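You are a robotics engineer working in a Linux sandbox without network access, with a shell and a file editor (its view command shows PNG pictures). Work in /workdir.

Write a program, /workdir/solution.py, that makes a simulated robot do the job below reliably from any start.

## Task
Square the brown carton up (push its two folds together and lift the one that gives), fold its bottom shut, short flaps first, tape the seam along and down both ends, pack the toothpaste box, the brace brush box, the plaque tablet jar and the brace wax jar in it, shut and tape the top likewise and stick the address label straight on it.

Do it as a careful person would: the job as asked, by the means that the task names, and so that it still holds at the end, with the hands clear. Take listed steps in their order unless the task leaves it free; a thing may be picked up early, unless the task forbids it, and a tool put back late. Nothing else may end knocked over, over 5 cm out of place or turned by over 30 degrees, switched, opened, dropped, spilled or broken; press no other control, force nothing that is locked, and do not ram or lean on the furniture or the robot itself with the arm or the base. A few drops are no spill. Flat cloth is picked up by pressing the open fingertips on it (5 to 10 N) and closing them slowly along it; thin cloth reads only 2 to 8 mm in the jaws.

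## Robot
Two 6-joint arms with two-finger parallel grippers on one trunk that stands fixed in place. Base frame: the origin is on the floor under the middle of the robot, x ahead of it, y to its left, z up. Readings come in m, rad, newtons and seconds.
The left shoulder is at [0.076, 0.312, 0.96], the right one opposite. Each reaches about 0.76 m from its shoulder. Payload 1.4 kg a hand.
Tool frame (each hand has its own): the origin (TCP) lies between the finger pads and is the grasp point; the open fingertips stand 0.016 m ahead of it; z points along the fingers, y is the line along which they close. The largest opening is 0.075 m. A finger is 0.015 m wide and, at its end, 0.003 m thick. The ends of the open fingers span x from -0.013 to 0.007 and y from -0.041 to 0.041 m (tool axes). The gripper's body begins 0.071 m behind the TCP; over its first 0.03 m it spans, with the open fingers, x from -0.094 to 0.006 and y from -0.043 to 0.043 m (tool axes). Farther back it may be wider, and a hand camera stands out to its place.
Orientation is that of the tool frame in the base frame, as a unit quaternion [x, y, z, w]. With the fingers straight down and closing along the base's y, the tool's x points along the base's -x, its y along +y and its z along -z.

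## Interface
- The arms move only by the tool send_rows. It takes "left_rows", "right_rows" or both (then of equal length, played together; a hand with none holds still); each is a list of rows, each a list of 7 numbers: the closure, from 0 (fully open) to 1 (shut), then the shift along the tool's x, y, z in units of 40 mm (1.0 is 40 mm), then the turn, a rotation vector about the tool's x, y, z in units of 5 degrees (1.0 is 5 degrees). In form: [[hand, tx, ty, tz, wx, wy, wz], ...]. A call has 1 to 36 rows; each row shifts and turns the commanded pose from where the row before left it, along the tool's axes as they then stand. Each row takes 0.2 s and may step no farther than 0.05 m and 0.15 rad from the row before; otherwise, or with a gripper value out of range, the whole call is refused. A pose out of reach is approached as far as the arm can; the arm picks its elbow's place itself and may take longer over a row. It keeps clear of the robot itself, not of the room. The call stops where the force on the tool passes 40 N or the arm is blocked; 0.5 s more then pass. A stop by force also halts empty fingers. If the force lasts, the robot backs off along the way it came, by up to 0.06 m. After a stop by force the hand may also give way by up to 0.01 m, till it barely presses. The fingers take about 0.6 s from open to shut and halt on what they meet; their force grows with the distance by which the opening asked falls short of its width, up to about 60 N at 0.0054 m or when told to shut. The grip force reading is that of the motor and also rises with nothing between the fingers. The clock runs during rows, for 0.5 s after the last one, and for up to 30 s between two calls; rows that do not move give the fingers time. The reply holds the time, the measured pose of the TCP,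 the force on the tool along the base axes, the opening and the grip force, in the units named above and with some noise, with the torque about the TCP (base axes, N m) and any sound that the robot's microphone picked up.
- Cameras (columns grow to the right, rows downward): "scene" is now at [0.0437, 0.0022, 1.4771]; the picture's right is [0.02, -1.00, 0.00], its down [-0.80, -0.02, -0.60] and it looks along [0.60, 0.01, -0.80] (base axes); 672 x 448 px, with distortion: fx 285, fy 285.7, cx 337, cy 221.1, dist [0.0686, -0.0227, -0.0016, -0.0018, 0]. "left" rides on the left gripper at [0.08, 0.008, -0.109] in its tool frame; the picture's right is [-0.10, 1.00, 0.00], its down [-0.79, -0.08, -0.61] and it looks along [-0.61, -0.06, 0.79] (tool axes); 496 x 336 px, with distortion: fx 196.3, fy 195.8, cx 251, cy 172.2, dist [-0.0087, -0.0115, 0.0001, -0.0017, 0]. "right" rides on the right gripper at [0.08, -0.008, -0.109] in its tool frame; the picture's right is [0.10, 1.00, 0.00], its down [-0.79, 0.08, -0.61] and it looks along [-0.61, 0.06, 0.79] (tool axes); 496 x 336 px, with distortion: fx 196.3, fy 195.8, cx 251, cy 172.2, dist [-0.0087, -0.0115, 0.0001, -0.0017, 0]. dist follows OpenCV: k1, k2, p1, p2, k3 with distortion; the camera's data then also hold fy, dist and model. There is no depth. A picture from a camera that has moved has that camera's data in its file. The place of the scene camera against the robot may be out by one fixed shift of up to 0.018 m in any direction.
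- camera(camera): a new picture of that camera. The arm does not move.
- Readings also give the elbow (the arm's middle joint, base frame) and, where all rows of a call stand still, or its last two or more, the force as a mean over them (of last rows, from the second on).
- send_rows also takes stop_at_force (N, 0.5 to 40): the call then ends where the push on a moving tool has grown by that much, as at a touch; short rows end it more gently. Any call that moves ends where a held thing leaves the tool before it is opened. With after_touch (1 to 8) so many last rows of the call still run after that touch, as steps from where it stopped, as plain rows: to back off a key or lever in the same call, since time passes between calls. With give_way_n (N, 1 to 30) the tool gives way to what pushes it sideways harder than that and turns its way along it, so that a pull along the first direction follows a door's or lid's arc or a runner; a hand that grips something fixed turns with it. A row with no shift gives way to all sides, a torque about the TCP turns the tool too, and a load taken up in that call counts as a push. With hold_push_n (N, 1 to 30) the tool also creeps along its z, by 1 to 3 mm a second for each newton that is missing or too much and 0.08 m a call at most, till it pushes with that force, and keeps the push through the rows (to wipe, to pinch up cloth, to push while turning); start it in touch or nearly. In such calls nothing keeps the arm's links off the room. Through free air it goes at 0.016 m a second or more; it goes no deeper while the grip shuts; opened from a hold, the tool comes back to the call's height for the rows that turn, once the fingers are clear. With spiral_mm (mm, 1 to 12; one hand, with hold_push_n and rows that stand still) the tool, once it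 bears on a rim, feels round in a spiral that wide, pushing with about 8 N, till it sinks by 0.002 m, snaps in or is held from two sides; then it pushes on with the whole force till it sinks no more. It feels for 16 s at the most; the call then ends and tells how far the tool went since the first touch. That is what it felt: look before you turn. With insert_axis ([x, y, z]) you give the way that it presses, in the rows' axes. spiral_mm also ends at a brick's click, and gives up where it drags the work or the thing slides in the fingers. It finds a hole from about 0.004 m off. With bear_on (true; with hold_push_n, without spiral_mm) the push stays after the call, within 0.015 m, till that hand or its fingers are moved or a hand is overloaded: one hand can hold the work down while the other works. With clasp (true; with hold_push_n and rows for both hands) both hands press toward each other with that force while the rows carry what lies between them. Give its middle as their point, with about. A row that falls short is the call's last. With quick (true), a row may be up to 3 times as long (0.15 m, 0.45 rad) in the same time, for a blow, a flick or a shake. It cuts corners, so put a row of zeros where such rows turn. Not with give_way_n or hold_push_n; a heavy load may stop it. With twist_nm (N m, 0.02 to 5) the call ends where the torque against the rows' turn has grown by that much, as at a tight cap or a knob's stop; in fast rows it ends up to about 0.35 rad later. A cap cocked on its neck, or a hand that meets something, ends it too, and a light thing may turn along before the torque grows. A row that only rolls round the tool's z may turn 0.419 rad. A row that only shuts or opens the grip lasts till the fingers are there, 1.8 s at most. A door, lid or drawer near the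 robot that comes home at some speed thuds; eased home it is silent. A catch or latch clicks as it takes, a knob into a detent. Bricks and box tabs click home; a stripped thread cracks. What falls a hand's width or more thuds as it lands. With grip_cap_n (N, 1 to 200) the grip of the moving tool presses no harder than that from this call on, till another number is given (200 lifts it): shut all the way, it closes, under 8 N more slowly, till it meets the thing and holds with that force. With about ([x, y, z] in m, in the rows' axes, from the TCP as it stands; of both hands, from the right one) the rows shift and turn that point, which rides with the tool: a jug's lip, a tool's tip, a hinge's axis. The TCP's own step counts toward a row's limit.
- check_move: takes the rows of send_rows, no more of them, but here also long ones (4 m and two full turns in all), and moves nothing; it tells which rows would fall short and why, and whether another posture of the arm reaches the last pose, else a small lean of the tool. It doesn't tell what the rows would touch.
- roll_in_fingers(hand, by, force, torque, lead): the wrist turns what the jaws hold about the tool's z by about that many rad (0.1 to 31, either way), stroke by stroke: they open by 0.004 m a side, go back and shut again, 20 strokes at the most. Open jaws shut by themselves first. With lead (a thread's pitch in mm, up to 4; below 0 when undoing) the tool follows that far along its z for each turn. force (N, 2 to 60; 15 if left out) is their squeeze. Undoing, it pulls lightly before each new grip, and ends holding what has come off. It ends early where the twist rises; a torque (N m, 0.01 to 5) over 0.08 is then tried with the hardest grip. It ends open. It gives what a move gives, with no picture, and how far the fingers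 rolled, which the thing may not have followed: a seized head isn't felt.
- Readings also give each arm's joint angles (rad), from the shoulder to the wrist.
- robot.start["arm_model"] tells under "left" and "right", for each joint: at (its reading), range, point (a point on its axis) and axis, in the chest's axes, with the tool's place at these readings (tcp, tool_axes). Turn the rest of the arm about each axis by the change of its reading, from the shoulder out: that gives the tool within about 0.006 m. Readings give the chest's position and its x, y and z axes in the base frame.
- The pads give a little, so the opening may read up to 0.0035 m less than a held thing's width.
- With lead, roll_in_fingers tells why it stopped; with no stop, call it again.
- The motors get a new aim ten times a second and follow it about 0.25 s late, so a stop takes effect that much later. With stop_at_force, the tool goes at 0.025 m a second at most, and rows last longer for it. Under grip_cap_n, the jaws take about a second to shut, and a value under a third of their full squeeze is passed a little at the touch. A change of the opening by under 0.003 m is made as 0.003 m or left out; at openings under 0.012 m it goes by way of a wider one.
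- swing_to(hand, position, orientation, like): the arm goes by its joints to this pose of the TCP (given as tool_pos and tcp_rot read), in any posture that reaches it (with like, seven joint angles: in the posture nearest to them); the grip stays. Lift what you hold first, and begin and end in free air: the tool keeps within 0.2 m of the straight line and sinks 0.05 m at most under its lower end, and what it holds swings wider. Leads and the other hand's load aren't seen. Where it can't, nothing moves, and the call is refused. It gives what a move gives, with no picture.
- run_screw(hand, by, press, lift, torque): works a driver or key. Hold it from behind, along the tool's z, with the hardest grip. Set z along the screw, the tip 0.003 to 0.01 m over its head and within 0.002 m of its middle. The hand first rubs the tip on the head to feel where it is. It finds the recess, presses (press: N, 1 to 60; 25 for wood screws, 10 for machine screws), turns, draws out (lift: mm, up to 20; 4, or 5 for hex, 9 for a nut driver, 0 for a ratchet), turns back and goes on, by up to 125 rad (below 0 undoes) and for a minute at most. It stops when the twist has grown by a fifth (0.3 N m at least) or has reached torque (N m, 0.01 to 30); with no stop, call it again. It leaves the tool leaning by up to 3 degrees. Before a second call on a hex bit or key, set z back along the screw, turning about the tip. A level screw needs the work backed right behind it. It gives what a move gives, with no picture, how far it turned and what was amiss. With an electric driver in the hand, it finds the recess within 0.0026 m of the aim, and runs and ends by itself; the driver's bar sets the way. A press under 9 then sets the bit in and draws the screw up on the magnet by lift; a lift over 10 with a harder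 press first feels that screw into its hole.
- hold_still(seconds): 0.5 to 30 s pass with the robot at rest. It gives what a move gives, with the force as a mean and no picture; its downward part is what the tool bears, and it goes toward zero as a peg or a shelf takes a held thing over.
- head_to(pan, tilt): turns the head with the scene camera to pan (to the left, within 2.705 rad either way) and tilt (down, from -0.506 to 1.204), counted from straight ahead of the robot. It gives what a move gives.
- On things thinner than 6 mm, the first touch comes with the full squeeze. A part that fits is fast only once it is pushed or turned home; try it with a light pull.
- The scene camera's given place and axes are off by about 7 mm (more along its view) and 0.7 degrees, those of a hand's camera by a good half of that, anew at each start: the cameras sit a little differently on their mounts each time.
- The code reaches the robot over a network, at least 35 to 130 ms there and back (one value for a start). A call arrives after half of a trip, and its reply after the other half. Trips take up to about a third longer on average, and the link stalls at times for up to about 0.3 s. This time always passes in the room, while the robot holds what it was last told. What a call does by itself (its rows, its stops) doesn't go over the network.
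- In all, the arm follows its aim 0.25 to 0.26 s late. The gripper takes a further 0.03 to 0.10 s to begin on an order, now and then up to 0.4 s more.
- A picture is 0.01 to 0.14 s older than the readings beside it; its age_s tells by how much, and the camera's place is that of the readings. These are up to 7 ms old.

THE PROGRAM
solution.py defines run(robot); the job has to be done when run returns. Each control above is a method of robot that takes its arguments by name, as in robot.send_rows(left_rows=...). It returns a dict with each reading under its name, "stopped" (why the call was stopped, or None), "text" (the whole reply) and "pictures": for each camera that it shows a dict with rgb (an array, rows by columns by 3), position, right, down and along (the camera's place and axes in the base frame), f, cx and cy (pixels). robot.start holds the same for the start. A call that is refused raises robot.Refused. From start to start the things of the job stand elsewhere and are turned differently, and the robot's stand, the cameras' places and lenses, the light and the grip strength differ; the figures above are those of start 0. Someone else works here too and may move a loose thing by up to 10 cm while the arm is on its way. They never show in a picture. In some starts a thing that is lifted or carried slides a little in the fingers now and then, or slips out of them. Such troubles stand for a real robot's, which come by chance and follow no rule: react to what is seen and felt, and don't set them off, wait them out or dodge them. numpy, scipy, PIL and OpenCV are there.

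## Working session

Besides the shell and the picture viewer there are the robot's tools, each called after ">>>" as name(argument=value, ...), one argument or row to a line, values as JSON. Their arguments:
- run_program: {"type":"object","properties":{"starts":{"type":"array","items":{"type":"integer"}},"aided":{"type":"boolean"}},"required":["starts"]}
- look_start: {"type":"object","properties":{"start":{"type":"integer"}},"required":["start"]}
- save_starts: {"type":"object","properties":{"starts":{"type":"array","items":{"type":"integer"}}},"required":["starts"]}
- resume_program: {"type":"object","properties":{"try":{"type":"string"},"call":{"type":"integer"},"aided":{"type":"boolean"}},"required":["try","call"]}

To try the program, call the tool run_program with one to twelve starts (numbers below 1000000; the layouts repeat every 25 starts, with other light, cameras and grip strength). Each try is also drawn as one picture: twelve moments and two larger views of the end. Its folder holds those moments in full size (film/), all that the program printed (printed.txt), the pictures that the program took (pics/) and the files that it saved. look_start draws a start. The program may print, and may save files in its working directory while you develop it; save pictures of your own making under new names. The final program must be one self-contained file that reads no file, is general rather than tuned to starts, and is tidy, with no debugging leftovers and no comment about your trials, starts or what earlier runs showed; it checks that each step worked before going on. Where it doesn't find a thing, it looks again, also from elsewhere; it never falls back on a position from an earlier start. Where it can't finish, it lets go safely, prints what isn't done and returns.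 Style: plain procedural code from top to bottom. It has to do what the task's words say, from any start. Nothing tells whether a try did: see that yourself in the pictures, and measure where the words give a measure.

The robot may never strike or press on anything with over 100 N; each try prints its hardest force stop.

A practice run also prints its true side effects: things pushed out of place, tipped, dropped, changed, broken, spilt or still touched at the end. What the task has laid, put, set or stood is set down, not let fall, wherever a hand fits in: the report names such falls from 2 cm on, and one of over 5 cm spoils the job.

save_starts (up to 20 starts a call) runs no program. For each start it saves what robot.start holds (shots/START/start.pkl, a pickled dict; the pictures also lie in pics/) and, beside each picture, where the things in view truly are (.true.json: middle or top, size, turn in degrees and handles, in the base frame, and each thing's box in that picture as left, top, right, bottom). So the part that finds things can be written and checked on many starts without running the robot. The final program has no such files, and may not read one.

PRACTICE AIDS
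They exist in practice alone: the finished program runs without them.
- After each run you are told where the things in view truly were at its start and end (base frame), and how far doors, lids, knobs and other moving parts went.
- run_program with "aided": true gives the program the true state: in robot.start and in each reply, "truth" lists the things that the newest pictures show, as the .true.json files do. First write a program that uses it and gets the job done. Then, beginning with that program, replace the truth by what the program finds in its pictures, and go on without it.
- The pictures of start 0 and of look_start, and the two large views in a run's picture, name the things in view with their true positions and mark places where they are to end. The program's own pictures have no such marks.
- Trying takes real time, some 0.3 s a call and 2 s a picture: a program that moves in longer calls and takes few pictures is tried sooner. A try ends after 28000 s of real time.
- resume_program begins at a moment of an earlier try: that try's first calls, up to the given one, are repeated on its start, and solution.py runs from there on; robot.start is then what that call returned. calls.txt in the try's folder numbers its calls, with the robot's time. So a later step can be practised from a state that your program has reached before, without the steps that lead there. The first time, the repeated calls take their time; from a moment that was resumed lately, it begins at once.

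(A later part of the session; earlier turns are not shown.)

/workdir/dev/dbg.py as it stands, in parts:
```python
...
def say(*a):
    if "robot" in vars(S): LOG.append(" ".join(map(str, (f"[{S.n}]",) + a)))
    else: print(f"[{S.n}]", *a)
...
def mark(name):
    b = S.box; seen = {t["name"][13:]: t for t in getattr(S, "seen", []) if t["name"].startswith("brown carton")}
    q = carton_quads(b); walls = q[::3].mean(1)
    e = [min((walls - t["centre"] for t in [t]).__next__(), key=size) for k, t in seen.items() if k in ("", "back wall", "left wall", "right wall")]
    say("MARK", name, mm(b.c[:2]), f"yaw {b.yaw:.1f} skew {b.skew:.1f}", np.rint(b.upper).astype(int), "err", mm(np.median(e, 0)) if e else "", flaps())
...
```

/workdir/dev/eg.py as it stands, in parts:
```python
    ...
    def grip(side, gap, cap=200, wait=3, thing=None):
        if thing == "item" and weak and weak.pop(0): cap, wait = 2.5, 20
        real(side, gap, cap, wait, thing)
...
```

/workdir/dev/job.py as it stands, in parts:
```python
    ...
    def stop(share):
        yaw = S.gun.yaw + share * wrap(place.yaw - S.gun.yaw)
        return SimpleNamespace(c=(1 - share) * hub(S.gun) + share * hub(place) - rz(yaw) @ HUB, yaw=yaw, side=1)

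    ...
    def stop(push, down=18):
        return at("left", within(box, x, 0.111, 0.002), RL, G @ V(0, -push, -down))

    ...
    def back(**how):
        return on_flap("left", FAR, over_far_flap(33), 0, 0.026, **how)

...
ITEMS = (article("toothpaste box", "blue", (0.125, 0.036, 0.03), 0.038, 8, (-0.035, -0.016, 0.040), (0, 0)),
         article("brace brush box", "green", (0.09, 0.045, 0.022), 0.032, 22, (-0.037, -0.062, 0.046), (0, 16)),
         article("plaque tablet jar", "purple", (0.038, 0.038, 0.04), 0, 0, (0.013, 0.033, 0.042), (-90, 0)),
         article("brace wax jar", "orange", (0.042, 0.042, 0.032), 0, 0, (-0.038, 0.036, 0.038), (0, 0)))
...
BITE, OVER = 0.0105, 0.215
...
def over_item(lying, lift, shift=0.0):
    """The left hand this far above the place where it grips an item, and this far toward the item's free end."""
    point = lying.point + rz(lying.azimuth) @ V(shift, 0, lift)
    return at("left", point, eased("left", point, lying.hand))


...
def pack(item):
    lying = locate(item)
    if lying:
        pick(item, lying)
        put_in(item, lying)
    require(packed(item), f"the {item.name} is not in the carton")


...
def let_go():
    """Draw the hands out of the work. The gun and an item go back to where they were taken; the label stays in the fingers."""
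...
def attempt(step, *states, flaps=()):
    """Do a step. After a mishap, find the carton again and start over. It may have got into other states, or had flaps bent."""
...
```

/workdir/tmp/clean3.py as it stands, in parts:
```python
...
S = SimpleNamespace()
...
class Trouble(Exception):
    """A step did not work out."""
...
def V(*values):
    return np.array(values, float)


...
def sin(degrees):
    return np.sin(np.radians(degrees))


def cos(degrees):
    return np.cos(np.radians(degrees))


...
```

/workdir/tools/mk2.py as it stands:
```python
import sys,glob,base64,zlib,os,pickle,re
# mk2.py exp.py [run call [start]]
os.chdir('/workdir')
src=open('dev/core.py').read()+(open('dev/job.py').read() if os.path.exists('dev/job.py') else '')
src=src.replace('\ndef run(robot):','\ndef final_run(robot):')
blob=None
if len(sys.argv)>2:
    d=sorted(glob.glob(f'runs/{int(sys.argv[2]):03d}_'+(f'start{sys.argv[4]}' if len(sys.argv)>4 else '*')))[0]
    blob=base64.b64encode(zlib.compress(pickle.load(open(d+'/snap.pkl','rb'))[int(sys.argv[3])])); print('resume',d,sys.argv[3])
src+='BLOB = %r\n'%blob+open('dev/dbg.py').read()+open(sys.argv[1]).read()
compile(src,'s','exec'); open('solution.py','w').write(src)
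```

```bash
cd /workdir && sed -n 1108,1520p dev/job.py
```

```text
    require(check_tape() and down, "the tape does not hold")


# ---------------------------------------------------------------- turning the carton over

def bring_round(c, yaw):
    """Turn and slide the shut carton by two corners of its top."""
    for _ in range(4):
        box = S.box
        if size(box.c - c) < 0.015 and abs(box.yaw - yaw) < 5:
            return
        height = on_top(0, 0)[2] - TABLE
        drag(box, c, yaw, {"left": (0.045, 0.075, height), "right": (-0.045, -0.075, height)}, {"left": lean(-45, 30), "right": lean(40, 30)}, 3)
        find_carton(box, reach=0.06, turn=30, flaps=1)
    raise Trouble("the carton does not slide round")


def tumble():
    """Clasp the upturned carton by its ends, off its middle, so that it swings onto its far side when lifted."""
    if S.box.lower:
        return
    bring_round(S.bench.c, 0)
    box = S.box
    G, offset, start, end = rz(box.yaw), 0.042, 0.116, 0.1135

    def clasp(*stages):
        return {side: [at(side, within(box, v, -s * (LENGTH / 2 + BOARD + clear), height),
                          G @ rot(Y, roll) @ lean(72 * s, 83, 90 * s), s * force * G[:, 1], 0)
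                       for v, height, clear, force, roll in stages] for side, s in MIRROR.items()}

    swing(**clasp((-offset, 0.2, 0.05, 0, 0)))
    go(**clasp((-offset, start + 0.03, 0.03, 0, 0), (-offset, start, 0.02, 0, 0)), step=0.02)
    go(**clasp((-offset, start, -0.003, 0, 0), (-offset, start, 0, 7, 0)), step=0.004); tr("clasp", *[mm(relative(box, tips(s))) for s in SIDES])
    for ahead, height, roll in ((0.015, start + 0.025, 0), (0.025, 0.175, 10), (0.015, 0.185, 25), (0, 0.18, 30), (0, 0.14, 20), (0, end, 10)):
        go(**clasp((ahead - offset, height, 0, 7, roll)), step=0.006, turn=3); tr("tumble", *[mm(relative(box, tips(s))) for s in SIDES])
    go(**clasp((-offset, end, 0, 0, 10), (-offset, end, 0.025, 0, 10)), step=0.006)
    go(**clasp((-offset, 0.2, 0.06, 0, 0)))
    fallen = carton(within(box, 0.01 - offset, 0, 0), box.yaw, 180 - box.skew, lower=90, lying=True)
    box = find_carton(fallen, box, reach=0.08, skew=1)
    require(box.lying, "the carton did not swing over")


# ---------------------------------------------------------------- packing

def article(name, colour, sides, off_middle, dip, place, hand):
    """A thing to pack: how far off its middle it is gripped and how its free end dips, where the fingertips let go and how they point."""
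    return SimpleNamespace(name=name, colour=colour, sides=V(*sides), off_middle=off_middle, dip=dip, place=place, hand=hand)


# The boxes lie across the carton and the jars stand near its middle, where the short flaps swing clear of them.
ITEMS = (article("toothpaste box", "blue", (0.125, 0.036, 0.03), 0.038, 8, (-0.035, -0.016, 0.040), (0, 0)),
         article("brace brush box", "green", (0.09, 0.045, 0.022), 0.032, 22, (-0.037, -0.062, 0.046), (0, 16)),
         article("plaque tablet jar", "purple", (0.038, 0.038, 0.04), 0, 0, (0.013, 0.033, 0.042), (-90, 0)),
         article("brace wax jar", "orange", (0.042, 0.042, 0.032), 0, 0, (-0.038, 0.036, 0.038), (0, 0)))
SQUARE = np.array([(-0.5, -0.5), (0.5, -0.5), (0.5, 0.5), (-0.5, 0.5)])
DISC = np.array([(cos(a) / 2, sin(a) / 2) for a in range(0, 360, 20)])


def postures(item):
    """How an item may rest: its sides, its outline, the outline of its top's coloured part, and its yaw."""
    length, width, height = item.sides
    if item.off_middle:
        return ([(item.sides, SQUARE, SQUARE * (1, 0.58) + (0, 0.21), yaw) for yaw in range(0, 360, 3)]
                + [(V(length, height, width), SQUARE, SQUARE, yaw) for yaw in range(0, 180, 3)])
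    return [(item.sides, DISC, DISC, None)] + [(V(height, width, width), SQUARE, SQUARE, yaw) for yaw in range(0, 180, 10)]


def match_item(view, item, middle, sides, foot, top, yaw):
    """Colour on the item's top counts for a place, colour around its silhouette against it, print on its white strip for it."""
    half, height, G = int(sides[0] / 2 / CELL) + 14, 0.004 + sides[2], rz(yaw or 0)
    mask, origin = colour_map(view, item.colour, height, middle, half * CELL + 0.025)
    rim, face = (points * sides[:2] @ G[:2, :2].T for points in (foot, top))
    silhouette = np.r_[rim, rim + (view.p[:2] - middle - rim) * sides[2] / (view.p[2] - TABLE)]
    template = np.full((2 * half + 1,) * 2, -1, np.float32)
    for points, value in ((silhouette, 0), (rim, -1), (face, 1)):
        cv2.fillConvexPoly(template, cv2.convexHull(np.rint(16 * (points / CELL + half)).astype(np.int32)), value, shift=4)
    _, score, _, cell = cv2.minMaxLoc(cv2.matchTemplate(morphed(mask, cv2.MORPH_CLOSE, 0.006).astype(np.float32), template, cv2.TM_CCORR))
    c = on_table(origin + (V(*cell) + half) * CELL)
    score = score / (template > 0).sum() - 0.1 * (sides is not item.sides)
    if top is not foot:
        strip = c + height * Z + np.linspace(V(-0.45, -0.29, 0), V(0.45, -0.29, 0), 60) * sides @ G.T
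        score += min(sample(view, strip).mean(1).std(), 0.2) - 0.1
    return SimpleNamespace(c=c, yaw=yaw, sides=sides, score=score)


def see_item(view, item, near, reach):
    """The item, if it is to be seen outside the carton near this place."""
    mask, origin = colour_map(view, item.colour, item.sides[2], near, reach + item.sides[0])
    mask = morphed(morphed(mask, cv2.MORPH_CLOSE, 0.006), cv2.MORPH_OPEN, 0.007)
    stats, middles = cv2.connectedComponentsWithStats(morphed(mask, cv2.MORPH_CLOSE, 0.022))[2:]
    found = []
    for area, middle in zip(stats[1:, 4] * CELL ** 2 / item.sides[:2].prod(), middles[1:] * CELL + origin):
        point = on_table(middle, 0.03)
        free = outside(point, S.box) > 0.012 and not hidden(view.p, point[None], carton_quads(S.box))[0]
        if free and 0.25 < area < 3.5 and size(middle - near[:2]) < reach and middle[0] < S.tray.c[0] + 0.22:
            found += [match_item(view, item, middle, *posture) for posture in postures(item)]
    return max((match for match in found if match.score > 0.45), key=lambda match: match.score, default=None)


def eased(side, point, R, axis=None):
    """R, tilted away from the robot about an axis as little as lets the wrist reach the point."""
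    if axis is None:
        axis = rz(heading(point - V(0.06, -0.3 * MIRROR[side], 0))) @ Y
    return max((rot(axis, -tilt) @ R for tilt in range(0, 46, 3)), key=lambda Q: min(room(side, point - TIP * Q[:, 2], Q), 6))


BITE, OVER = 0.0105, 0.215


def approach(item, lying, before=None):
    """The azimuth of the hand that takes an item with most room to the carton and in the wrist, near to one chosen before."""
    def merit(azimuth):
        ends = lying.c + np.array([V(-0.12, 0, 0), V(0.1, 0, 0), V(0, 0.05, 0), V(0, -0.05, 0)]) @ rz(azimuth).T
        R = lean(azimuth, 0)
        wrist = room("left", lying.c + 0.04 * Z, eased("left", lying.c + 0.1 * Z, R) if item.off_middle else R)
        turn = 0.00005 * abs(wrap(azimuth + 90 * bool(item.off_middle))) if before is None else 0.0002 * abs(wrap(azimuth - before))
        return min(outside(ends, S.box).min(), 0.02) + 0.002 * min(wrist, 6 if item.off_middle else 10) - turn

    return max(range(-90, 91, 30) if lying.yaw is None else (lying.yaw, lying.yaw + 180), key=merit)


def locate(item):
    """Look for the item outside the carton: in the scene picture or else from over the tray, then from right above it."""
    rest()
    near, azimuth = see_item(look("scene"), item, S.tray.c - 0.05 * Y, 0.3), None
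    if not near:
        swing(left=facing(S.tray.c - 0.08 * X, lean(-20, 15), 0.36), wait=1)
        near = see_item(look("left"), item, S.tray.c - 0.05 * Y, 0.3)
    for _ in range(4):
        if near:
            azimuth = approach(item, near, azimuth)
            swing(left=facing(near.c + near.sides[2] * Z, eased("left", near.c + 0.1 * Z, lean(azimuth, 0)), 0.21), wait=1)
            before, near = near, see_item(look("left"), item, near.c, 0.15)
            if near and size(near.c - before.c) < 0.03:
                near.azimuth = approach(item, near, azimuth)
                return near


def over_item(lying, lift, shift=0.0):
    """The left hand this far above the place where it grips an item, and this far toward the item's free end."""
    point = lying.point + rz(lying.azimuth) @ V(shift, 0, lift)
    return at("left", point, eased("left", point, lying.hand))


def pick(item, lying):
    """Take the item by its upper edge, a box near one end, and lift it above the flaps. Tilted jaws have to go deeper."""; say("  item", mm(lying.c), lying.yaw, round(lying.score, 2), mm(lying.sides))
    lying.hand, (_, width, height) = lean(lying.azimuth, item.dip), lying.sides
    slant = abs(eased("left", lying.c + height * Z, lying.hand)[2, 1])
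    lying.bite = BITE + slant * width / 2 if item.off_middle or lying.yaw is None else width / 2 + 0.004
    lying.point = lying.c + rz(lying.azimuth) @ V(-item.off_middle - 0.0015, 0, 0.004 + height - lying.bite)
    high = TABLE + OVER - lying.point[2]
    swing(left=(*over_item(lying, 0.05)[:2], min(width + 0.028, JAWS)))
    go(left=[over_item(lying, 0.025), over_item(lying, 0)], step=0.01); tr("at", mm(tips("left") - lying.point), mm(lying.bite))
    short = tips("left")[2] - lying.point[2]
    if short > 0.004:
        go(left=over_item(lying, 0.002 - short)); tr("deeper", mm(tips("left") - lying.point))
    grip("left", 0, cap=15, wait=8, thing="item")
    S.way_back = [over_item(lying, lift) for lift in (high + 0.07, 0.03, 0)]
    require(abs(opening("left") - width) < 0.008, f"the {item.name} was missed"); tr("held", mm(opening("left")), S.reply["left_grip_force"])
    go(left=over_item(lying, 0.02), step=0.008); tr("up", mm(opening("left")), S.reply["left_grip_force"])
    go(left=[over_item(lying, lift) for lift in np.linspace(0.06, high, 4)], step=0.02)


def look_at_load(item, lying):
    """The left hand's view. A box whose free end has sunk toward the fingertips would catch the flaps, and is to be laid back."""
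    view, free = look("left"), item.sides[0] / 2 + item.off_middle
    end = np.array([V(0.012 - free, y, -lying.bite) for y in np.linspace(-0.015, 0.015, 11)])
    droop = next((angle for angle in range(0, 60, 3)
                  if coloured(view, item.colour, tips("left") + end @ (pose("left")[1] @ rot(Y, item.dip + angle)).T).sum() > 1), 70); say("  droop", droop, mm(opening("left")))
    if item.off_middle and droop > 20:
        S.way_back[1:] = [over_item(lying, free * sin(a), 0.7 * free * (1 - cos(a))) for a in np.linspace(droop + 20, 0, 6)]
        raise Trouble(f"the {item.name} has turned in the fingers")
    return view


def overhang(view, item, lying):
    """How much farther than intended the held box reaches out from the fingertips toward the camera."""
    reach, bottom = np.arange(0.05, 0, -0.001), lying.sides[2] - lying.bite
    points = np.stack(np.broadcast_arrays(reach[:, None], np.linspace(-0.01, 0.01, 7), bottom), -1)
    seen = coloured(view, item.colour, tips("left") + points @ (pose("left")[1] @ rot(Y, item.dip)).T)
    return reach[(seen.mean(1) > 0.3).argmax()] - (item.sides[0] / 2 - item.off_middle - 0.0015)


def put_in(item, lying):
    """Carry the held item over the flaps, lower it as deep as the hand goes and let it go."""
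    def way(height, shift=0.0, u=item.place[1]):
        point, (azimuth, roll) = within(S.box, item.place[0] + shift, u, height), item.hand
        return at("left", point, eased("left", point, lean(S.box.yaw + azimuth, 0) @ rot(X, roll * min(1, (OVER - height) / 0.06))))

    if item.off_middle:
        go(left=way(OVER + 0.005, u=0.155), step=0.025, turn=5, wait=1)
        look_at_load(item, lying)
    halfway = between(aim("left"), way(OVER), 0.5, TIP * Z)
    go(left=[(halfway[0] + 0.005 * Z, halfway[1]), way(OVER)], step=0.025, turn=5, wait=1)
    view = look_at_load(item, lying)
    require(glance("left", view), "the carton has moved")
    shift = np.clip(overhang(view, item, lying), -0.015, 0.008) if item.off_middle else 0; say("  shift", mm(shift))
    heights = np.linspace(OVER, item.place[2], 7)
    go(left=[way(height, shift) for height in heights], step=0.01, turn=4); tr("low", mm(relative(S.box, tips("left"))), mm(opening("left")))
    require(opening("left") > lying.sides[1] - 0.008, f"the {item.name} has slipped out")
    grip("left", opening("left") + 0.012)
    go(left=[way(height, shift) for height in heights[::-1]], step=0.02)


def packed(item):
    """Look down into the carton for the item's colour."""
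    point = within(S.box, -0.01, 0.035, OVER + 0.015)
    swing(left=at("left", point, eased("left", point, lean(S.box.yaw - 90, 0)), gap=JAWS), wait=2)
    floor = np.array([within(S.box, v, u, 0.035) for v in np.arange(-0.066, 0.067, 0.003) for u in np.arange(-0.096, 0.097, 0.003)])
    area = coloured(look("left"), item.colour, floor).sum() * 0.003 ** 2; say("  area", round(area / item.sides[:2].prod(), 2))
    return area > 0.2 * item.sides[:2].prod()


def pack(item):
    lying = locate(item)
    if lying:
        pick(item, lying)
        put_in(item, lying)
    require(packed(item), f"the {item.name} is not in the carton")


# ---------------------------------------------------------------- the label

LABEL, PINCH = V(0.102, 0.066), 0.036


def see_label(view, height, near, reach, yaw=0, colour="white"):
    """The place and yaw at which the label's outline has most of the paper's colour inside it and least around it."""
    mask, origin = colour_map(view, colour, height, near, reach + 48 * CELL)
    mask = cv2.GaussianBlur(morphed(mask, cv2.MORPH_CLOSE, 0.008).astype(np.float32), (0, 0), 1.2)
    grid, found = np.stack(np.meshgrid(*[np.arange(-48, 49) * CELL] * 2), -1), []
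    for turn in np.arange(yaw - 40, yaw + 40, 1.0):
        beyond = (abs(grid @ rz(turn)[:2, :2]) - LABEL / 2).max(-1)
        inside = np.clip(0.5 - beyond / CELL, 0, 1)
        around = (1 - inside) * (beyond < 0.008)
        _, score, _, cell = cv2.minMaxLoc(cv2.matchTemplate(mask, (inside / inside.sum() - around / around.sum()).astype(np.float32), cv2.TM_CCORR))
        found.append(SimpleNamespace(c=on_table(origin + (V(*cell) + 48) * CELL), yaw=turn, score=score))
    return max((label for label in found if label.score > 0.42), key=lambda label: label.score, default=None)


def pinch_at(point, yaw, pitch, gap=None, offset=np.zeros(3), twist=0):
    """Jaws across the label's end, which points along yaw and down by pitch, and sits in them with an offset and twist."""
    A = rz(yaw) @ rot(Y, pitch) @ rz(-twist)
    return at("right", point - A @ offset, A @ lean(-35, 90, 90), gap=gap)


def take_label():
    """Raise the end of the label that stands out of the feeder on the lower finger, pinch it there and lift it off."""
    near = S.feeder.c - 0.03 * X
    for _ in range(4):
        swing(right=facing(near + 0.075 * Z, lean(-20, 10), 0.2), wait=1)
        label = see_label(look("right"), 0.075, near, 0.14)
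        if not label:
            rest()
            near = (see_label(look("scene"), 0.075, S.feeder.c, 0.2) or SimpleNamespace(c=near)).c
        elif size(label.c - near) > 0.03:
            near = label.c
        else:
            break
    require(label, "the label is not to be seen on its feeder"); say("  label", mm(label.c), round(label.yaw, 1))

    def end(x, y, z, pitch, gap=None):
        return pinch_at(label.c + rz(label.yaw) @ V(x - PINCH, y, 0.075 + z), label.yaw, pitch, gap)

    swing(right=end(-0.03, 0.01, 0.05, 48, 0.05), wait=1)
    label = see_label(look("right"), 0.075, label.c, 0.015, label.yaw); say("  closer", label and (mm(label.c), label.yaw, round(label.score, 2)))
    require(label, "the label has moved")
    go(right=[end(-0.015, 0.005, 0.008, 48), end(0.002, 0, -0.002, 48)], step=0.01); tr("under", mm(tips("right") - label.c))
    go(right=[end(0.006, 0, 0.002, 48, 0.041), end(0.01, 0, 0.006, 48, 0.032)], step=0.003, wait=2); tr("touch", mm(tips("right") - label.c), mm(TRUTH.get("address label", {}).get("centre", 0)))
    go(right=[end(0.009, 0, 0.014, 48, 0.025), end(0.008, 0, 0.022, 48, 0.015)], step=0.004)
    grip("right", 0, cap=20, thing="label"); tr("pinched", opening("right"), mm(tips("right") - label.c), mm(TRUTH.get("address label", {}).get("centre", 0)))
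    go(right=[end(-0.005, 0, 0.045, 55), end(-0.02, 0, 0.12, 55)], step=0.006)


def seen_from(view, point, A):
    """The view in a frame in which the plane through a point with the axes A is the table top, and the point its origin."""
    return SimpleNamespace(**{**vars(view), "p": (view.p - point) @ A + TABLE * Z, "R": A.T @ view.R})


def stick_label():
    """Land the label's free end on the near flap and lower the rest. The left hand pins it while the right one pulls off."""
    def arc(angle, pitch, lift=-0.003, beyond=0.0, ahead=0.0):
        point = on_top(-0.03, ahead + LABEL[0] / 2 - (length + beyond) * cos(angle), (length + beyond) * sin(angle) + lift)
        return pinch_at(point, S.box.yaw + 90, pitch, offset=offset, twist=twist)

    def dab(u, height=0.0, down=0.0):
        return at("left", on_top(-0.03, u, height), along_seam(40), -down * Z, 0.03)

    if not S.held["right"]:
        take_label()
    length, offset, twist = LABEL[0] / 2 + PINCH, np.zeros(3), 0
    swing(left=facing(on_top(0, 0.05), along_seam(20), 0.28), wait=1)
    require(glance("left"), "the carton has moved")
    go(left=facing(on_top(-0.03, 0.09, 0.07), along_seam(20), 0.25))
    swing(right=arc(65, 62, 0.025, ahead=0.06), wait=3)
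    A = rz(S.box.yaw + 90) @ rot(Y, 66)
    label = see_label(seen_from(look("left"), tips("right") + PINCH * A[:, 0], A), 0, np.zeros(3), 0.03, colour="pale")
    if not label:
        rest()
        S.held["right"] = None if see_label(look("scene"), 0.075, S.feeder.c, 0.1) else "label"
    require(label, "the label is not in the fingers"); say("  in hand", mm(label.c), round(label.yaw, 1))
    length, offset, twist = length + label.c[0], (label.c[1] - (PINCH + label.c[0]) * sin(label.yaw)) * Y, label.yaw
    go(right=arc(65, 62, 0.02), step=0.012)
    go(right=[arc(65, 62, 0.012), arc(62, 60), arc(50, 55), arc(35, 50), arc(20, 45), arc(10, 42)], step=0.005); tr("laid", *lab())
    swing(left=dab(0.03, 0.05))
    go(left=[dab(0.012, 0.015), dab(0.008, -0.001), dab(0.008, 0, 11)], step=0.005); tr("pinned", *lab())
    grip("right", 0.015)
    go(right=arc(6, 42, 0, 0.038), step=0.005); tr("pulled", *lab())
    go(right=arc(25, 50, 0, 0.06), step=0.01)
    rest("right")
    go(left=[dab(0.008, 0, 4), dab(0.008, 0.012)], step=0.006)
    for u in (-0.04, -0.014, 0.038):
        go(left=[dab(u, 0.012), dab(u, -0.001), dab(u, 0, 5), dab(u, 0.012)], step=0.006)
    rest()


def check_label():
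    swing(left=facing(on_top(0, 0.04), along_seam(15), 0.27), wait=1)
    view = look("left")
    glance("left", view)
    label = see_label(view, on_top(0, 0)[2] - TABLE, on_top(-0.03, 0), 0.05, S.box.yaw + 90, "pale"); say("  on top", label and (mm(relative(S.box, label.c)), round(label.yaw - S.box.yaw - 90, 1)))
    require(label and abs(label.yaw - S.box.yaw - 90) < 8, "the label does not lie straight on the carton")
    rest()


# ---------------------------------------------------------------- the job

def let_go():
    """Draw the hands out of the work. The gun and an item go back to where they were taken; the label stays in the fingers."""
    for side in SIDES:
        (p, R), thing = pose(side), S.held[side]
        with suppress(Trouble):
            if thing == "gun" and opening(side) > 0.015:
                go(right=(p + 0.08 * Z, R), step=0.02)
                if held_gun()[1][2, 2] < 0.8:
                    go(right=aside(), step=0.03)
                lay_gun(S.gun)
            elif thing == "item" and opening(side) > 0.015:
                if outside(p, S.box) < 0.03:
                    go(left=(on_table(p, OVER + TIP + 0.07), R), step=0.025)
                if pose(side)[0][2] > TABLE + 0.1:
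                    go(left=S.way_back[0], step=0.025)
                go(left=S.way_back[1:], step=0.01)
        with suppress(Trouble):
            S.pivot[side] = TIP * Z
            if S.held[side] not in (None, "label"):
                grip(side, min(opening(side) + 0.025, JAWS))
            p, R = pose(side)
            if size(p - REST[side][0]) > 0.03:
                go(**{side: [(p, R), (p + 0.05 * (Z if R[2, 2] < -0.6 else -R[:, 2]), R)]}, step=0.012)
        with suppress(Trouble):
            rest(side, height=1.05)


def attempt(step, *states, flaps=()):
    """Do a step. After a mishap, find the carton again and start over. It may have got into other states, or had flaps bent."""
    for tries_left in (3, 2, 1, 0):
        try:
            return step()
        except Trouble as trouble:
            pass; say("MISHAP", trouble, frames(trouble)); tr("then")
            if not tries_left:
                raise
        let_go()
        with suppress(Trouble):
            if find_carton(S.box, *[variant(**state) for state in states], turn=40).skew < 165:
                recheck(S.box, *flaps, flaps=8, skew=4); mark("again")


def shut_and_tape():
    attempt(fold_short_flaps, {"upper": V(0, 88, 0, 88)}, flaps=(LEFT, RIGHT)); mark("short")
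    attempt(turn_carton, {"yaw": 35}, {"yaw": S.bench.yaw}); mark("turn")
    attempt(fold_near_flap, flaps=(NEAR,)); mark("near")
    attempt(fold_far_flap, flaps=(FAR,)); mark("far")
    attempt(tape, {"upper": V(50, 90, 50, 90)}, {"upper": V(90, 90, 90, 90)}); mark("tape")


def run(robot):
    begin(robot)
    undone = ["squaring the carton up", "shutting and taping its bottom", "packing it", "shutting and taping its top", "labelling it"]
    try:
        rest()
        S.robot.head_to(pan=0.0, tilt=1.05)
        attempt(calibrate)
        attempt(survey)
        plan(); mark("cal")
        attempt(square_up, *[{"skew": skew} for skew in (178, 150, 125, 100)]); mark("square")
        undone.pop(0)
        attempt(stand_up, {"lying": False, "c": S.stand, "yaw": 10}); mark("stand")
        shut_and_tape()
        undone.pop(0)
        attempt(park_gun)
        attempt(tumble, *[{"lying": lying, "lower": 90, "upper": np.zeros(4)} for lying in (True, False)]); S.round = 1; mark("tumble")
        attempt(stand_up, {"lying": False, "c": S.stand, "yaw": 10}); mark("stand")
        for item in ITEMS:
            attempt(lambda: pack(item)); mark(item.name)
        undone.pop(0)
        attempt(lambda: recheck(S.box)); mark("filled")
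        shut_and_tape()
        undone.pop(0)
        try:
            attempt(put_gun_back); mark("gun")
        except Trouble as trouble:
            let_go()
            print(f"The tape gun is not put back, because {trouble}."); say("GAVE UP the gun", trouble)
        attempt(stick_label); tr("label", *lab())
        attempt(check_label)
        print("The carton is packed, taped and labelled.")
    except Trouble as trouble:
        let_go()
        print(f"Stopped because {trouble}. Not done: {', '.join(undone)}."); say("GAVE UP", trouble)
```

```bash
cd /workdir && ls runs | tail -20; cut -c1-220 runs/134_start3118/log.txt | head -120
```

```text
126_start21
127_start21
128_start21
129_start21
130_start21
131_start21
132_start2402
132_start2503
132_start2605
132_start2708
132_start2811
132_start2913
132_start3014
132_start3118
132_start3219
132_start3321
132_start3422
132_start3523
133_start3118
134_start3118
[276]   item [669 261 740] 267 1.03 [125  36  30]
[278] at [1 3 4] 16
[279] deeper [1 3 3]
[280] held 40 10.0
[281] up 36 10.0
[284]   droop 0 36
[286]   droop 0 36
[286]   sight left 69/0.54/133 [1 0 1] [-0.  -0.   0.1] [0 0]
[286] CYCLE test
[295]   item [670 259 740] 267 1.01 [125  36  30]
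[297] at [-1  1  2] 16
[298] held 39 9.4
[299] up 37 12.0
[302]   droop 54 36
[302] CYCLE the toothpaste box has turned in the fingers
[310]   item [679 256 740] 267 1.0 [125  36  30]
[312] at [1 3 5] 17
[313] deeper [1 3 3]
[314] held 38 13.6
[315] up 38 12.3
[318]   droop 51 35
[318] CYCLE the toothpaste box has turned in the fingers
[322] !! stopped in row 7 (left hand): the held thing left the tool; the commanded pose is now the measured one stopped in row 7 (left hand): the held thing left the tool; the commanded pose is now the measured one
[327]   item [726 303 740] 6 0.56 [125  30  36]
[329] at [2 2 5] 11
[330] deeper [2 2 1]
[331] held 30 5.8
[332] up 30 6.3
[335]   droop 27 30
[335] MISHAP the toothpaste box has turned in the fingers pack:1880 put_in:1854 look_at_load:1834
[335] then
[341]   scene ['47/77', '-15/19', '29/59', '35/65', '34/64'] 0.78
[342]   scene ['38/67', '33/62', '30/59', '33/61', '43/72'] 0.75
[347]   sight left 60/0.66/135 [0 0 0] [-0.1 -0.1  0.1] [0 1]
[347]   sight right 55/0.60/125 [-1  0  0] [ 0.1 -0.2 -0.1] [0 0]
[347] MARK again [462  17] yaw 9.6 skew 86.7 [-2 -1  2  0] err  
[350]   item [727 305 740] 6 0.54 [125  30  36]
[352] at [1 3 4] 11
[353] deeper [1 2 3]
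[354] held 29 13.9
[355] up 29 14.0
[358]   droop 24 29
[358] MISHAP the toothpaste box has turned in the fingers pack:1880 put_in:1854 look_at_load:1834
[358] then
[364]   scene ['44/74', '-12/17', '42/71', '35/66', '-11/20'] 0.74
[365]   scene ['37/68', '13/46', '-10/21', '41/71', '37/68'] 0.73
[370]   sight left 60/0.67/136 [-1  0  0] [-0.1 -0.1  0.2] [0 1]
[370]   sight right 56/0.60/124 [-1  1  0] [ 0.1 -0.2 -0.1] [0 0]
[370] MARK again [462  17] yaw 9.9 skew 86.8 [-2 -2  2  1] err  
[373]   item [727 302 740] 6 0.53 [125  30  36]
[375] at [-1  2  2] 11
[376] held 30 6.9
[377] up 30 6.6
[380]   droop 24 30
[380] MISHAP the toothpaste box has turned in the fingers pack:1880 put_in:1854 look_at_load:1834
[380] then
[386]   scene ['47/77', '-14/17', '41/71', '39/69', '-15/18'] 0.77
[387]   scene ['34/64', '38/70', '19/50', '10/38', '37/68'] 0.71
[392]   sight left 59/0.65/131 [0 0 1] [-0.1 -0.1  0.1] [0 1]
[392]   sight right 56/0.60/128 [-1 -1  0] [ 0.1 -0.2 -0.1] [0 1]
[392] MARK again [462  17] yaw 9.6 skew 86.9 [-2 -1  2  0] err  
[395]   item [728 302 740] 6 0.56 [125  30  36]
[397] at [-1  0  2] 11
[398] held 30 9.2
[399] up 30 9.1
[402]   droop 24 30
[402] MISHAP the toothpaste box has turned in the fingers pack:1880 put_in:1854 look_at_load:1834
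[402] then
[402] FAILED Trouble('the toothpaste box has turned in the fingers') ['main:2175', 'attempt:2021', '<lambda>:2175', 'pack:1880', 'put_in:1854', 'look_at_load:1834']
```

```bash
cd /workdir && for d in runs/132_* runs/123_* runs/122_*; do echo $d; grep -E "  item|held|^ *[0-9.]* *up|low" $d/log.txt | grep -A3 -m1 "item" | cut -c1-200; done
```

```text
runs/132_start2402
[291]   item [556 235 740] 270 1.03 [125  36  30]
[294] held 36
[299] low [-39 -15  40] 36
[307]   item [471 236 740] 270 1.03 [90 45 22]
runs/132_start2503
[293]   item [596 238 740] 270 1.02 [125  36  30]
[296] held 35
[301] low [-42 -16  41] 35
[309]   item [511 242 740] 270 1.04 [90 45 22]
runs/132_start2605
[299]   item [608 256 740] 267 0.99 [125  36  30]
[302] held 36
[307] low [-38 -18  43] 36
[315]   item [524 258 740] 267 1.04 [90 45 22]
runs/132_start2708
[278]   item [603 296 740] 270 1.07 [125  36  30]
[281] held 36
[286] low [-34 -17  46] 35
[294]   item [519 297 740] 270 1.04 [90 45 22]
runs/132_start2811
[292]   item [547 242 740] 270 1.03 [125  36  30]
[295] held 36
[300] low [-40 -14  41] 36
[308]   item [464 243 740] 270 1.04 [90 45 22]
runs/132_start2913
[318]   item [613 241 740] 270 1.07 [125  36  30]
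[321] held 37
[326] low [-35 -16  45] 35
[334]   item [529 243 740] 270 1.06 [90 45 22]
runs/132_start3014
[293]   item [657 241 740] 270 1.08 [125  36  30]
[296] held 37
[301] low [-32 -15  43] 36
[309]   item [579 246 740] 270 1.01 [90 45 22]
runs/132_start3118
[276]   item [669 261 740] 267 1.02 [125  36  30]
[279] held 38
runs/132_start3219
[281]   item [510 243 740] 270 1.06 [125  36  30]
[284] held 35
[289] low [-35 -15  42] 35
[297]   item [426 244 740] 270 1.04 [90 45 22]
runs/132_start3321
[291]   item [605 255 740] 270 1.05 [125  36  30]
[294] held 35
[299] low [-40 -13  41] 35
[307]   item [515 256 740] 270 1.03 [90 45 22]
runs/132_start3422
runs/132_start3523
[302]   item [606 294 740] 270 1.07 [125  36  30]
[305] held 36
[310] low [-34 -17  42] 36
[318]   item [522 295 740] 270 1.03 [90 45 22]
runs/123_start1548
runs/123_start1712
[291]   item [558 241 740] 270 1.02 [125  36  30]
[294] held 36
[299] low [-39 -16  41] 36
[307]   item [479 243 740] 270 1.05 [90 45 22]
runs/123_start1809
[280]   item [512 238 740] 270 1.03 [125  36  30]
[283] held 35
[288] low [-35 -15  43] 35
[296]   item [428 240 740] 270 1.03 [90 45 22]
runs/123_start1916
[291]   item [510 240 740] 270 1.04 [125  36  30]
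[294] held 36
[299] low [-36 -13  47] 35
[307]   item [425 241 740] 270 1.03 [90 45 22]
runs/123_start2020
[289]   item [607 188 740] 270 1.08 [125  36  30]
[292] held 36
[297] low [-39 -17  45] 35
[305]   item [516 188 740] 270 1.05 [90 45 22]
runs/123_start2117
[384]   item [562 187 740] 270 1.02 [125  36  30]
[387] held 35
[392] low [-39 -15  46] 35
[400]   item [478 189 740] 270 1.04 [90 45 22]
runs/123_start2204
[290]   item [655 343 740] 270 1.05 [125  36  30]
[293] held 37
[298] low [-35 -17  43] 37
[306]   item [573 345 740] 270 1.04 [90 45 22]
runs/123_start2324
[294]   item [556 235 740] 270 1.04 [125  36  30]
[297] held 36
[302] low [-36 -15  43] 35
[310]   item [470 238 740] 270 1.05 [90 45 22]
runs/122_start1127
[297]   item [554 234 740] 270 1.04 [125  36  30]
[300] held 35
[305] low [-36 -14  41] 35
[313]   item [469 237 740] 270 1.03 [90 45 22]
runs/122_start1231
[285]   item [552 286 740] 270 1.01 [125  36  30]
[288] held 35
[293] low [-35 -16  46] 35
[301]   item [467 289 740] 270 1.04 [90 45 22]
runs/122_start1339
[274]   item [654 243 740] 270 1.07 [125  36  30]
[277] held 38
[282] low [-36 -15  38] 37
[290]   item [574 247 740] 270 1.05 [90 45 22]
runs/122_start1444
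[274]   item [511 238 740] 270 1.02 [125  36  30]
[277] held 35
[282] low [-39 -15  41] 35
[290]   item [426 239 740] 270 1.05 [90 45 22]
runs/122_start1548
[295]   item [605 293 740] 270 1.07 [125  36  30]
[298] held 36
[303] low [-37 -13  46] 35
[311]   item [521 294 740] 270 1.06 [90 45 22]
runs/122_start1660
[310]   item [604 294 740] 270 1.08 [125  36  30]
[313] held 36
[318] low [-41 -15  44] 35
[326]   item [517 293 740] 270 1.03 [90 45 22]
```

```bash
cd /workdir && ls runs/134_start3118 runs/134_start3118/pics | head -70; cat tmp/crop.py
```

```text
runs/134_start3118:
calls.txt
film
film.png
log.txt
pics
pics.pkl
printed.txt
snap.pkl
solution.py

runs/134_start3118/pics:
322_scene.json
322_scene.png
324_left.json
324_left.png
332_left.json
332_left.png
334_left.json
334_left.png
342_scene.json
342_scene.png
344_left.json
344_left.png
351_left.json
351_left.png
358_scene.json
358_scene.png
360_left.json
360_left.png
368_left.json
368_left.png
376_scene.json
376_scene.png
378_left.json
378_left.png
386_left.json
386_left.png
392_scene.json
392_scene.png
393_scene.json
393_scene.png
395_left.json
395_left.png
397_right.json
397_right.png
399_scene.json
399_scene.png
401_left.json
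401_left.png
409_left.json
409_left.png
415_scene.json
415_scene.png
416_scene.json
416_scene.png
418_left.json
418_left.png
420_right.json
420_right.png
422_scene.json
422_scene.png
424_left.json
424_left.png
431_left.json
431_left.png
437_scene.json
437_scene.png
438_scene.json
438_scene.png
exec(open('/workdir/dev/o.py').read())
run,start=map(int,sys.argv[1:3]); ns=list(map(int,sys.argv[3:])); D=[d for d in pics(run,start) if d['n'] in ns]
montage([d['P']['rgb'][20:290,270:600] if d['name']=='scene' else cv2.resize(d['P']['rgb'],(330,224)) for d in D],'/workdir/tmp/m.png',min(len(D),3),1.4,[str(d['n']) for d in D])
```

```bash
cd /workdir && python3 -c "
import cv2,numpy as np
d='runs/134_start3118/pics/'
a=cv2.imread(d+'322_scene.png'); 
ims=[cv2.resize(a,(744,496))]+[cv2.resize(cv2.imread(d+n+'_left.png'),(744,496)) for n in ('324','332','351')]
cv2.imwrite('tmp/m.png',np.vstack([np.hstack(ims[:2]),np.hstack(ims[2:])]))
"
```

```text
(no output)
```

View /workdir/tmp/m.png

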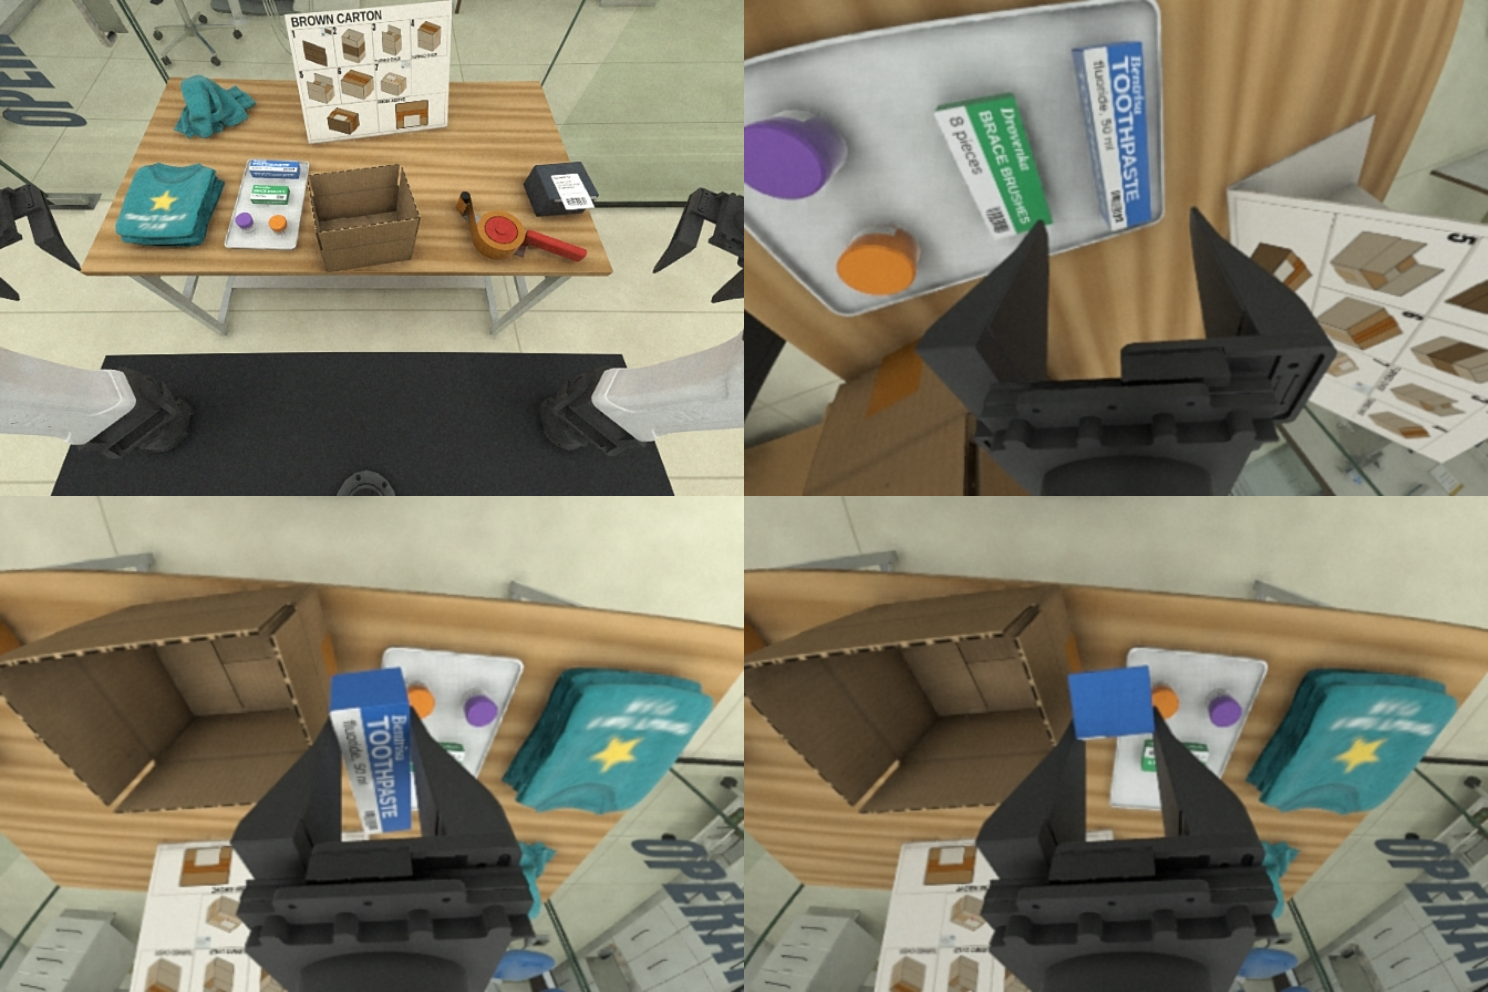

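```bash
cd /workdir && python3 - <<'E'
import sys; sys.path.insert(0,'tools'); from ed import Ed
e=Ed('job')
e("lying.bite = BITE + slant * width / 2 if","lying.bite = BITE + 0.8 * slant * width if")
e('grip("left", 0, cap=15, wait=8, thing="item")','grip("left", 0, cap=15 + 15 * slant, wait=8, thing="item")')
e("S.way_back[1:] = [over_item(lying, free * sin(a), 0.7 * free * (1 - cos(a))) for a in np.linspace(droop + 20, 0, 6)]",
  "S.way_back[1:] = [over_item(lying, 0.85 * free * sin(a), 1.1 * free * (1 - cos(a))) for a in range(90, -1, -15)]")
E
python3 - <<'E'
import numpy as np
# compare with the true arc of the lower corner
free=.1;d=.021;r=np.hypot(free,d);a0=np.arctan2(d,free)
for a in range(90,-1,-15):
    lift=.85*free*np.sin(np.radians(a)); sh=1.1*free*(1-np.cos(np.radians(a)))
    s=min(1,(lift+d)/r); print(a, round(lift*1e3), round(sh*1e3), 'foot at', round((sh+r*np.sqrt(1-s*s))*1e3), 'angle', round(np.degrees(np.arcsin(s))))
E
```

```text
90 85 110 foot at 110 angle 90
75 82 82 foot at 82 angle 90
60 74 55 foot at 94 angle 68
45 60 32 foot at 94 angle 53
30 42 15 foot at 95 angle 38
15 22 4 foot at 96 angle 25
0 0 0 foot at 100 angle 12
```

```bash
cd /workdir && python3 - <<'E'
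import sys; sys.path.insert(0,'tools'); from ed import Ed
e=Ed('job')
e("[over_item(lying, 0.85 * free * sin(a), 1.1 * free * (1 - cos(a))) for a in range(90, -1, -15)]",
  "[over_item(lying, *1.15 * free * V(sin(a) - sin(12), cos(12) - cos(a))) for a in range(90, 0, -13)]")
e("and is to be laid back.","and is to be dragged flat again.")
E
cat > dev/eg.py <<'E'
def main():
    global grip, overhang
    S.reply = S.robot.start
    real = grip; weak = [0, 0, 0, 0, 1, 0, 1, 0]; stop = [1] * 5; oh = overhang
    def grip(side, gap, cap=200, wait=3, thing=None):
        if thing == "item" and weak and weak.pop(0): cap, wait = 2.5, 20
        real(side, gap, cap, wait, thing)
    def overhang(*a):
        if stop and stop.pop(): raise Trouble("test")
        return oh(*a)
    for k in range(7):
        try: pack(ITEMS[0])
        except Trouble as t: say("CYCLE", t); let_go()
    stop[:] = []
    attempt(lambda: pack(ITEMS[0])); mark("paste")
E
python3 tools/mk2.py dev/eg.py 132 273 3118
```

```text
resume runs/132_start3118 273
```

>>> resume_program(
  try="132_start3118",
  call=273,
)

```text
start 3118: the program ran to its end; ended at 1002 s after 141 calls; force stops 0; side effects: none; picture: runs/135_start3118/film.png
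truly, at the start (base frame, m): toothpaste box middle [0.665, 0.252, 0.759], turned -92.0 degrees; brown carton inside top [0.463, 0.02, 0.813], turned -91.0 degrees; brace brush box middle [0.582, 0.255, 0.755], turned -92.0 degrees; plaque tablet jar middle [0.488, 0.297, 0.764], turned -92.0 degrees; brace wax jar middle [0.486, 0.219, 0.76], turned -92.0 degrees; address label middle [0.548, -0.487, 0.815], turned -85.0 degrees; brown carton back bottom flap middle [0.419, -0.12, 0.751], turned to 0.0 degrees (shut 90.0, open 0.0); brown carton front bottom flap middle [0.421, 0.02, 0.742], turned to 0.0 degrees (shut 90.0, open 0.0); brown carton left bottom flap middle [0.426, 0.05, 0.748], turned to 0.0 degrees (shut 90.0, open 0.0); brown carton back wall middle [0.506, -0.121, 0.751], turned to 178.0 degrees (shut 90.0, open 0.0); brown carton left wall middle [0.508, 0.049, 0.748], turned to 2.0 degrees (shut 90.0, open 0.0); brown carton back top flap middle [0.592, -0.122, 0.751], turned to 0.0 degrees (shut 90.0, open 0.0); brown carton front top flap middle [0.594, 0.018, 0.742], turned to 0.0 degrees (shut 90.0, open 0.0); brown carton left top flap middle [0.591, 0.048, 0.748], turned to 0.0 degrees (shut 90.0, open 0.0); folded teal t-shirt middle [0.544, 0.482, 0.792], turned -90.0 degrees; folded teal t-shirt middle [0.545, 0.483, 0.771], turned -89.0 degrees
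truly, at the end (base frame, m): brown carton middle [0.526, 0.028, 0.792], turned -80.0 degrees; toothpaste box middle [0.458, -0.004, 0.761], turned 10.0 degrees; brown carton inside top [0.455, 0.016, 0.748], turned -80.0 degrees; brace brush box middle [0.582, 0.252, 0.755], turned -93.0 degrees; plaque tablet jar middle [0.489, 0.297, 0.764], turned -93.0 degrees; brace wax jar middle [0.485, 0.219, 0.76], turned -93.0 degrees; address label middle [0.548, -0.487, 0.815], turned -85.0 degrees; brown carton back top flap middle [0.386, -0.003, 0.879], turned to 0.4 degrees (shut 90.0, open 0.0); brown carton left top flap middle [0.438, 0.113, 0.875], turned to -0.0 degrees (shut 90.0, open 0.0); brown carton front top flap middle [0.526, 0.028, 0.879], turned to -0.6 degrees (shut 90.0, open 0.0); brown carton right top flap middle [0.473, -0.088, 0.875], turned to 0.0 degrees (shut 90.0, open 0.0); brown carton left wall middle [0.438, 0.113, 0.792], turned to 87.2 degrees (shut 90.0, open 0.0); brown carton back wall middle [0.385, -0.003, 0.792], turned to 92.8 degrees (shut 90.0, open 0.0); brown carton right wall middle [0.473, -0.088, 0.792], turned to 87.2 degrees (shut 90.0, open 0.0); brown carton left bottom flap middle [0.446, 0.078, 0.746], turned to 90.0 degrees (shut 90.0, open 0.0); brown carton back bottom flap middle [0.42, 0.003, 0.742], turned to 90.3 degrees (shut 90.0, open 0.0)
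truly, parts that move: brown carton back bottom flap turns from 90 (shut) to 0 (open) degrees: 0 at the start, 0 to 90.3 on the way, 90.3 at the end; brown carton front bottom flap turns from 90 (shut) to 0 (open) degrees: 0 at the start, 0 to 90.2 on the way, 90.2 at the end; brown carton left bottom flap turns from 90 (shut) to 0 (open) degrees: 0 at the start, 0 to 90 on the way, 90 at the end; brown carton back wall turns from 90 (shut) to 0 (open) degrees: 178 at the start, 92.8 to 178 on the way, 92.8 at the end; brown carton left wall turns from 90 (shut) to 0 (open) degrees: 2 at the start, 2 to 87.2 on the way, 87.2 at the end; brown carton back top flap turns from 90 (shut) to 0 (open) degrees: 0 at the start, 0 to 0.7 on the way, 0.4 at the end; brown carton front top flap turns from 90 (shut) to 0 (open) degrees: 0 at the start, -0.6 to 0 on the way, -0.6 at the end; brown carton left top flap turns from 90 (shut) to 0 (open) degrees: 0 at the start, 0 to 0 on the way, -0 at the end
```

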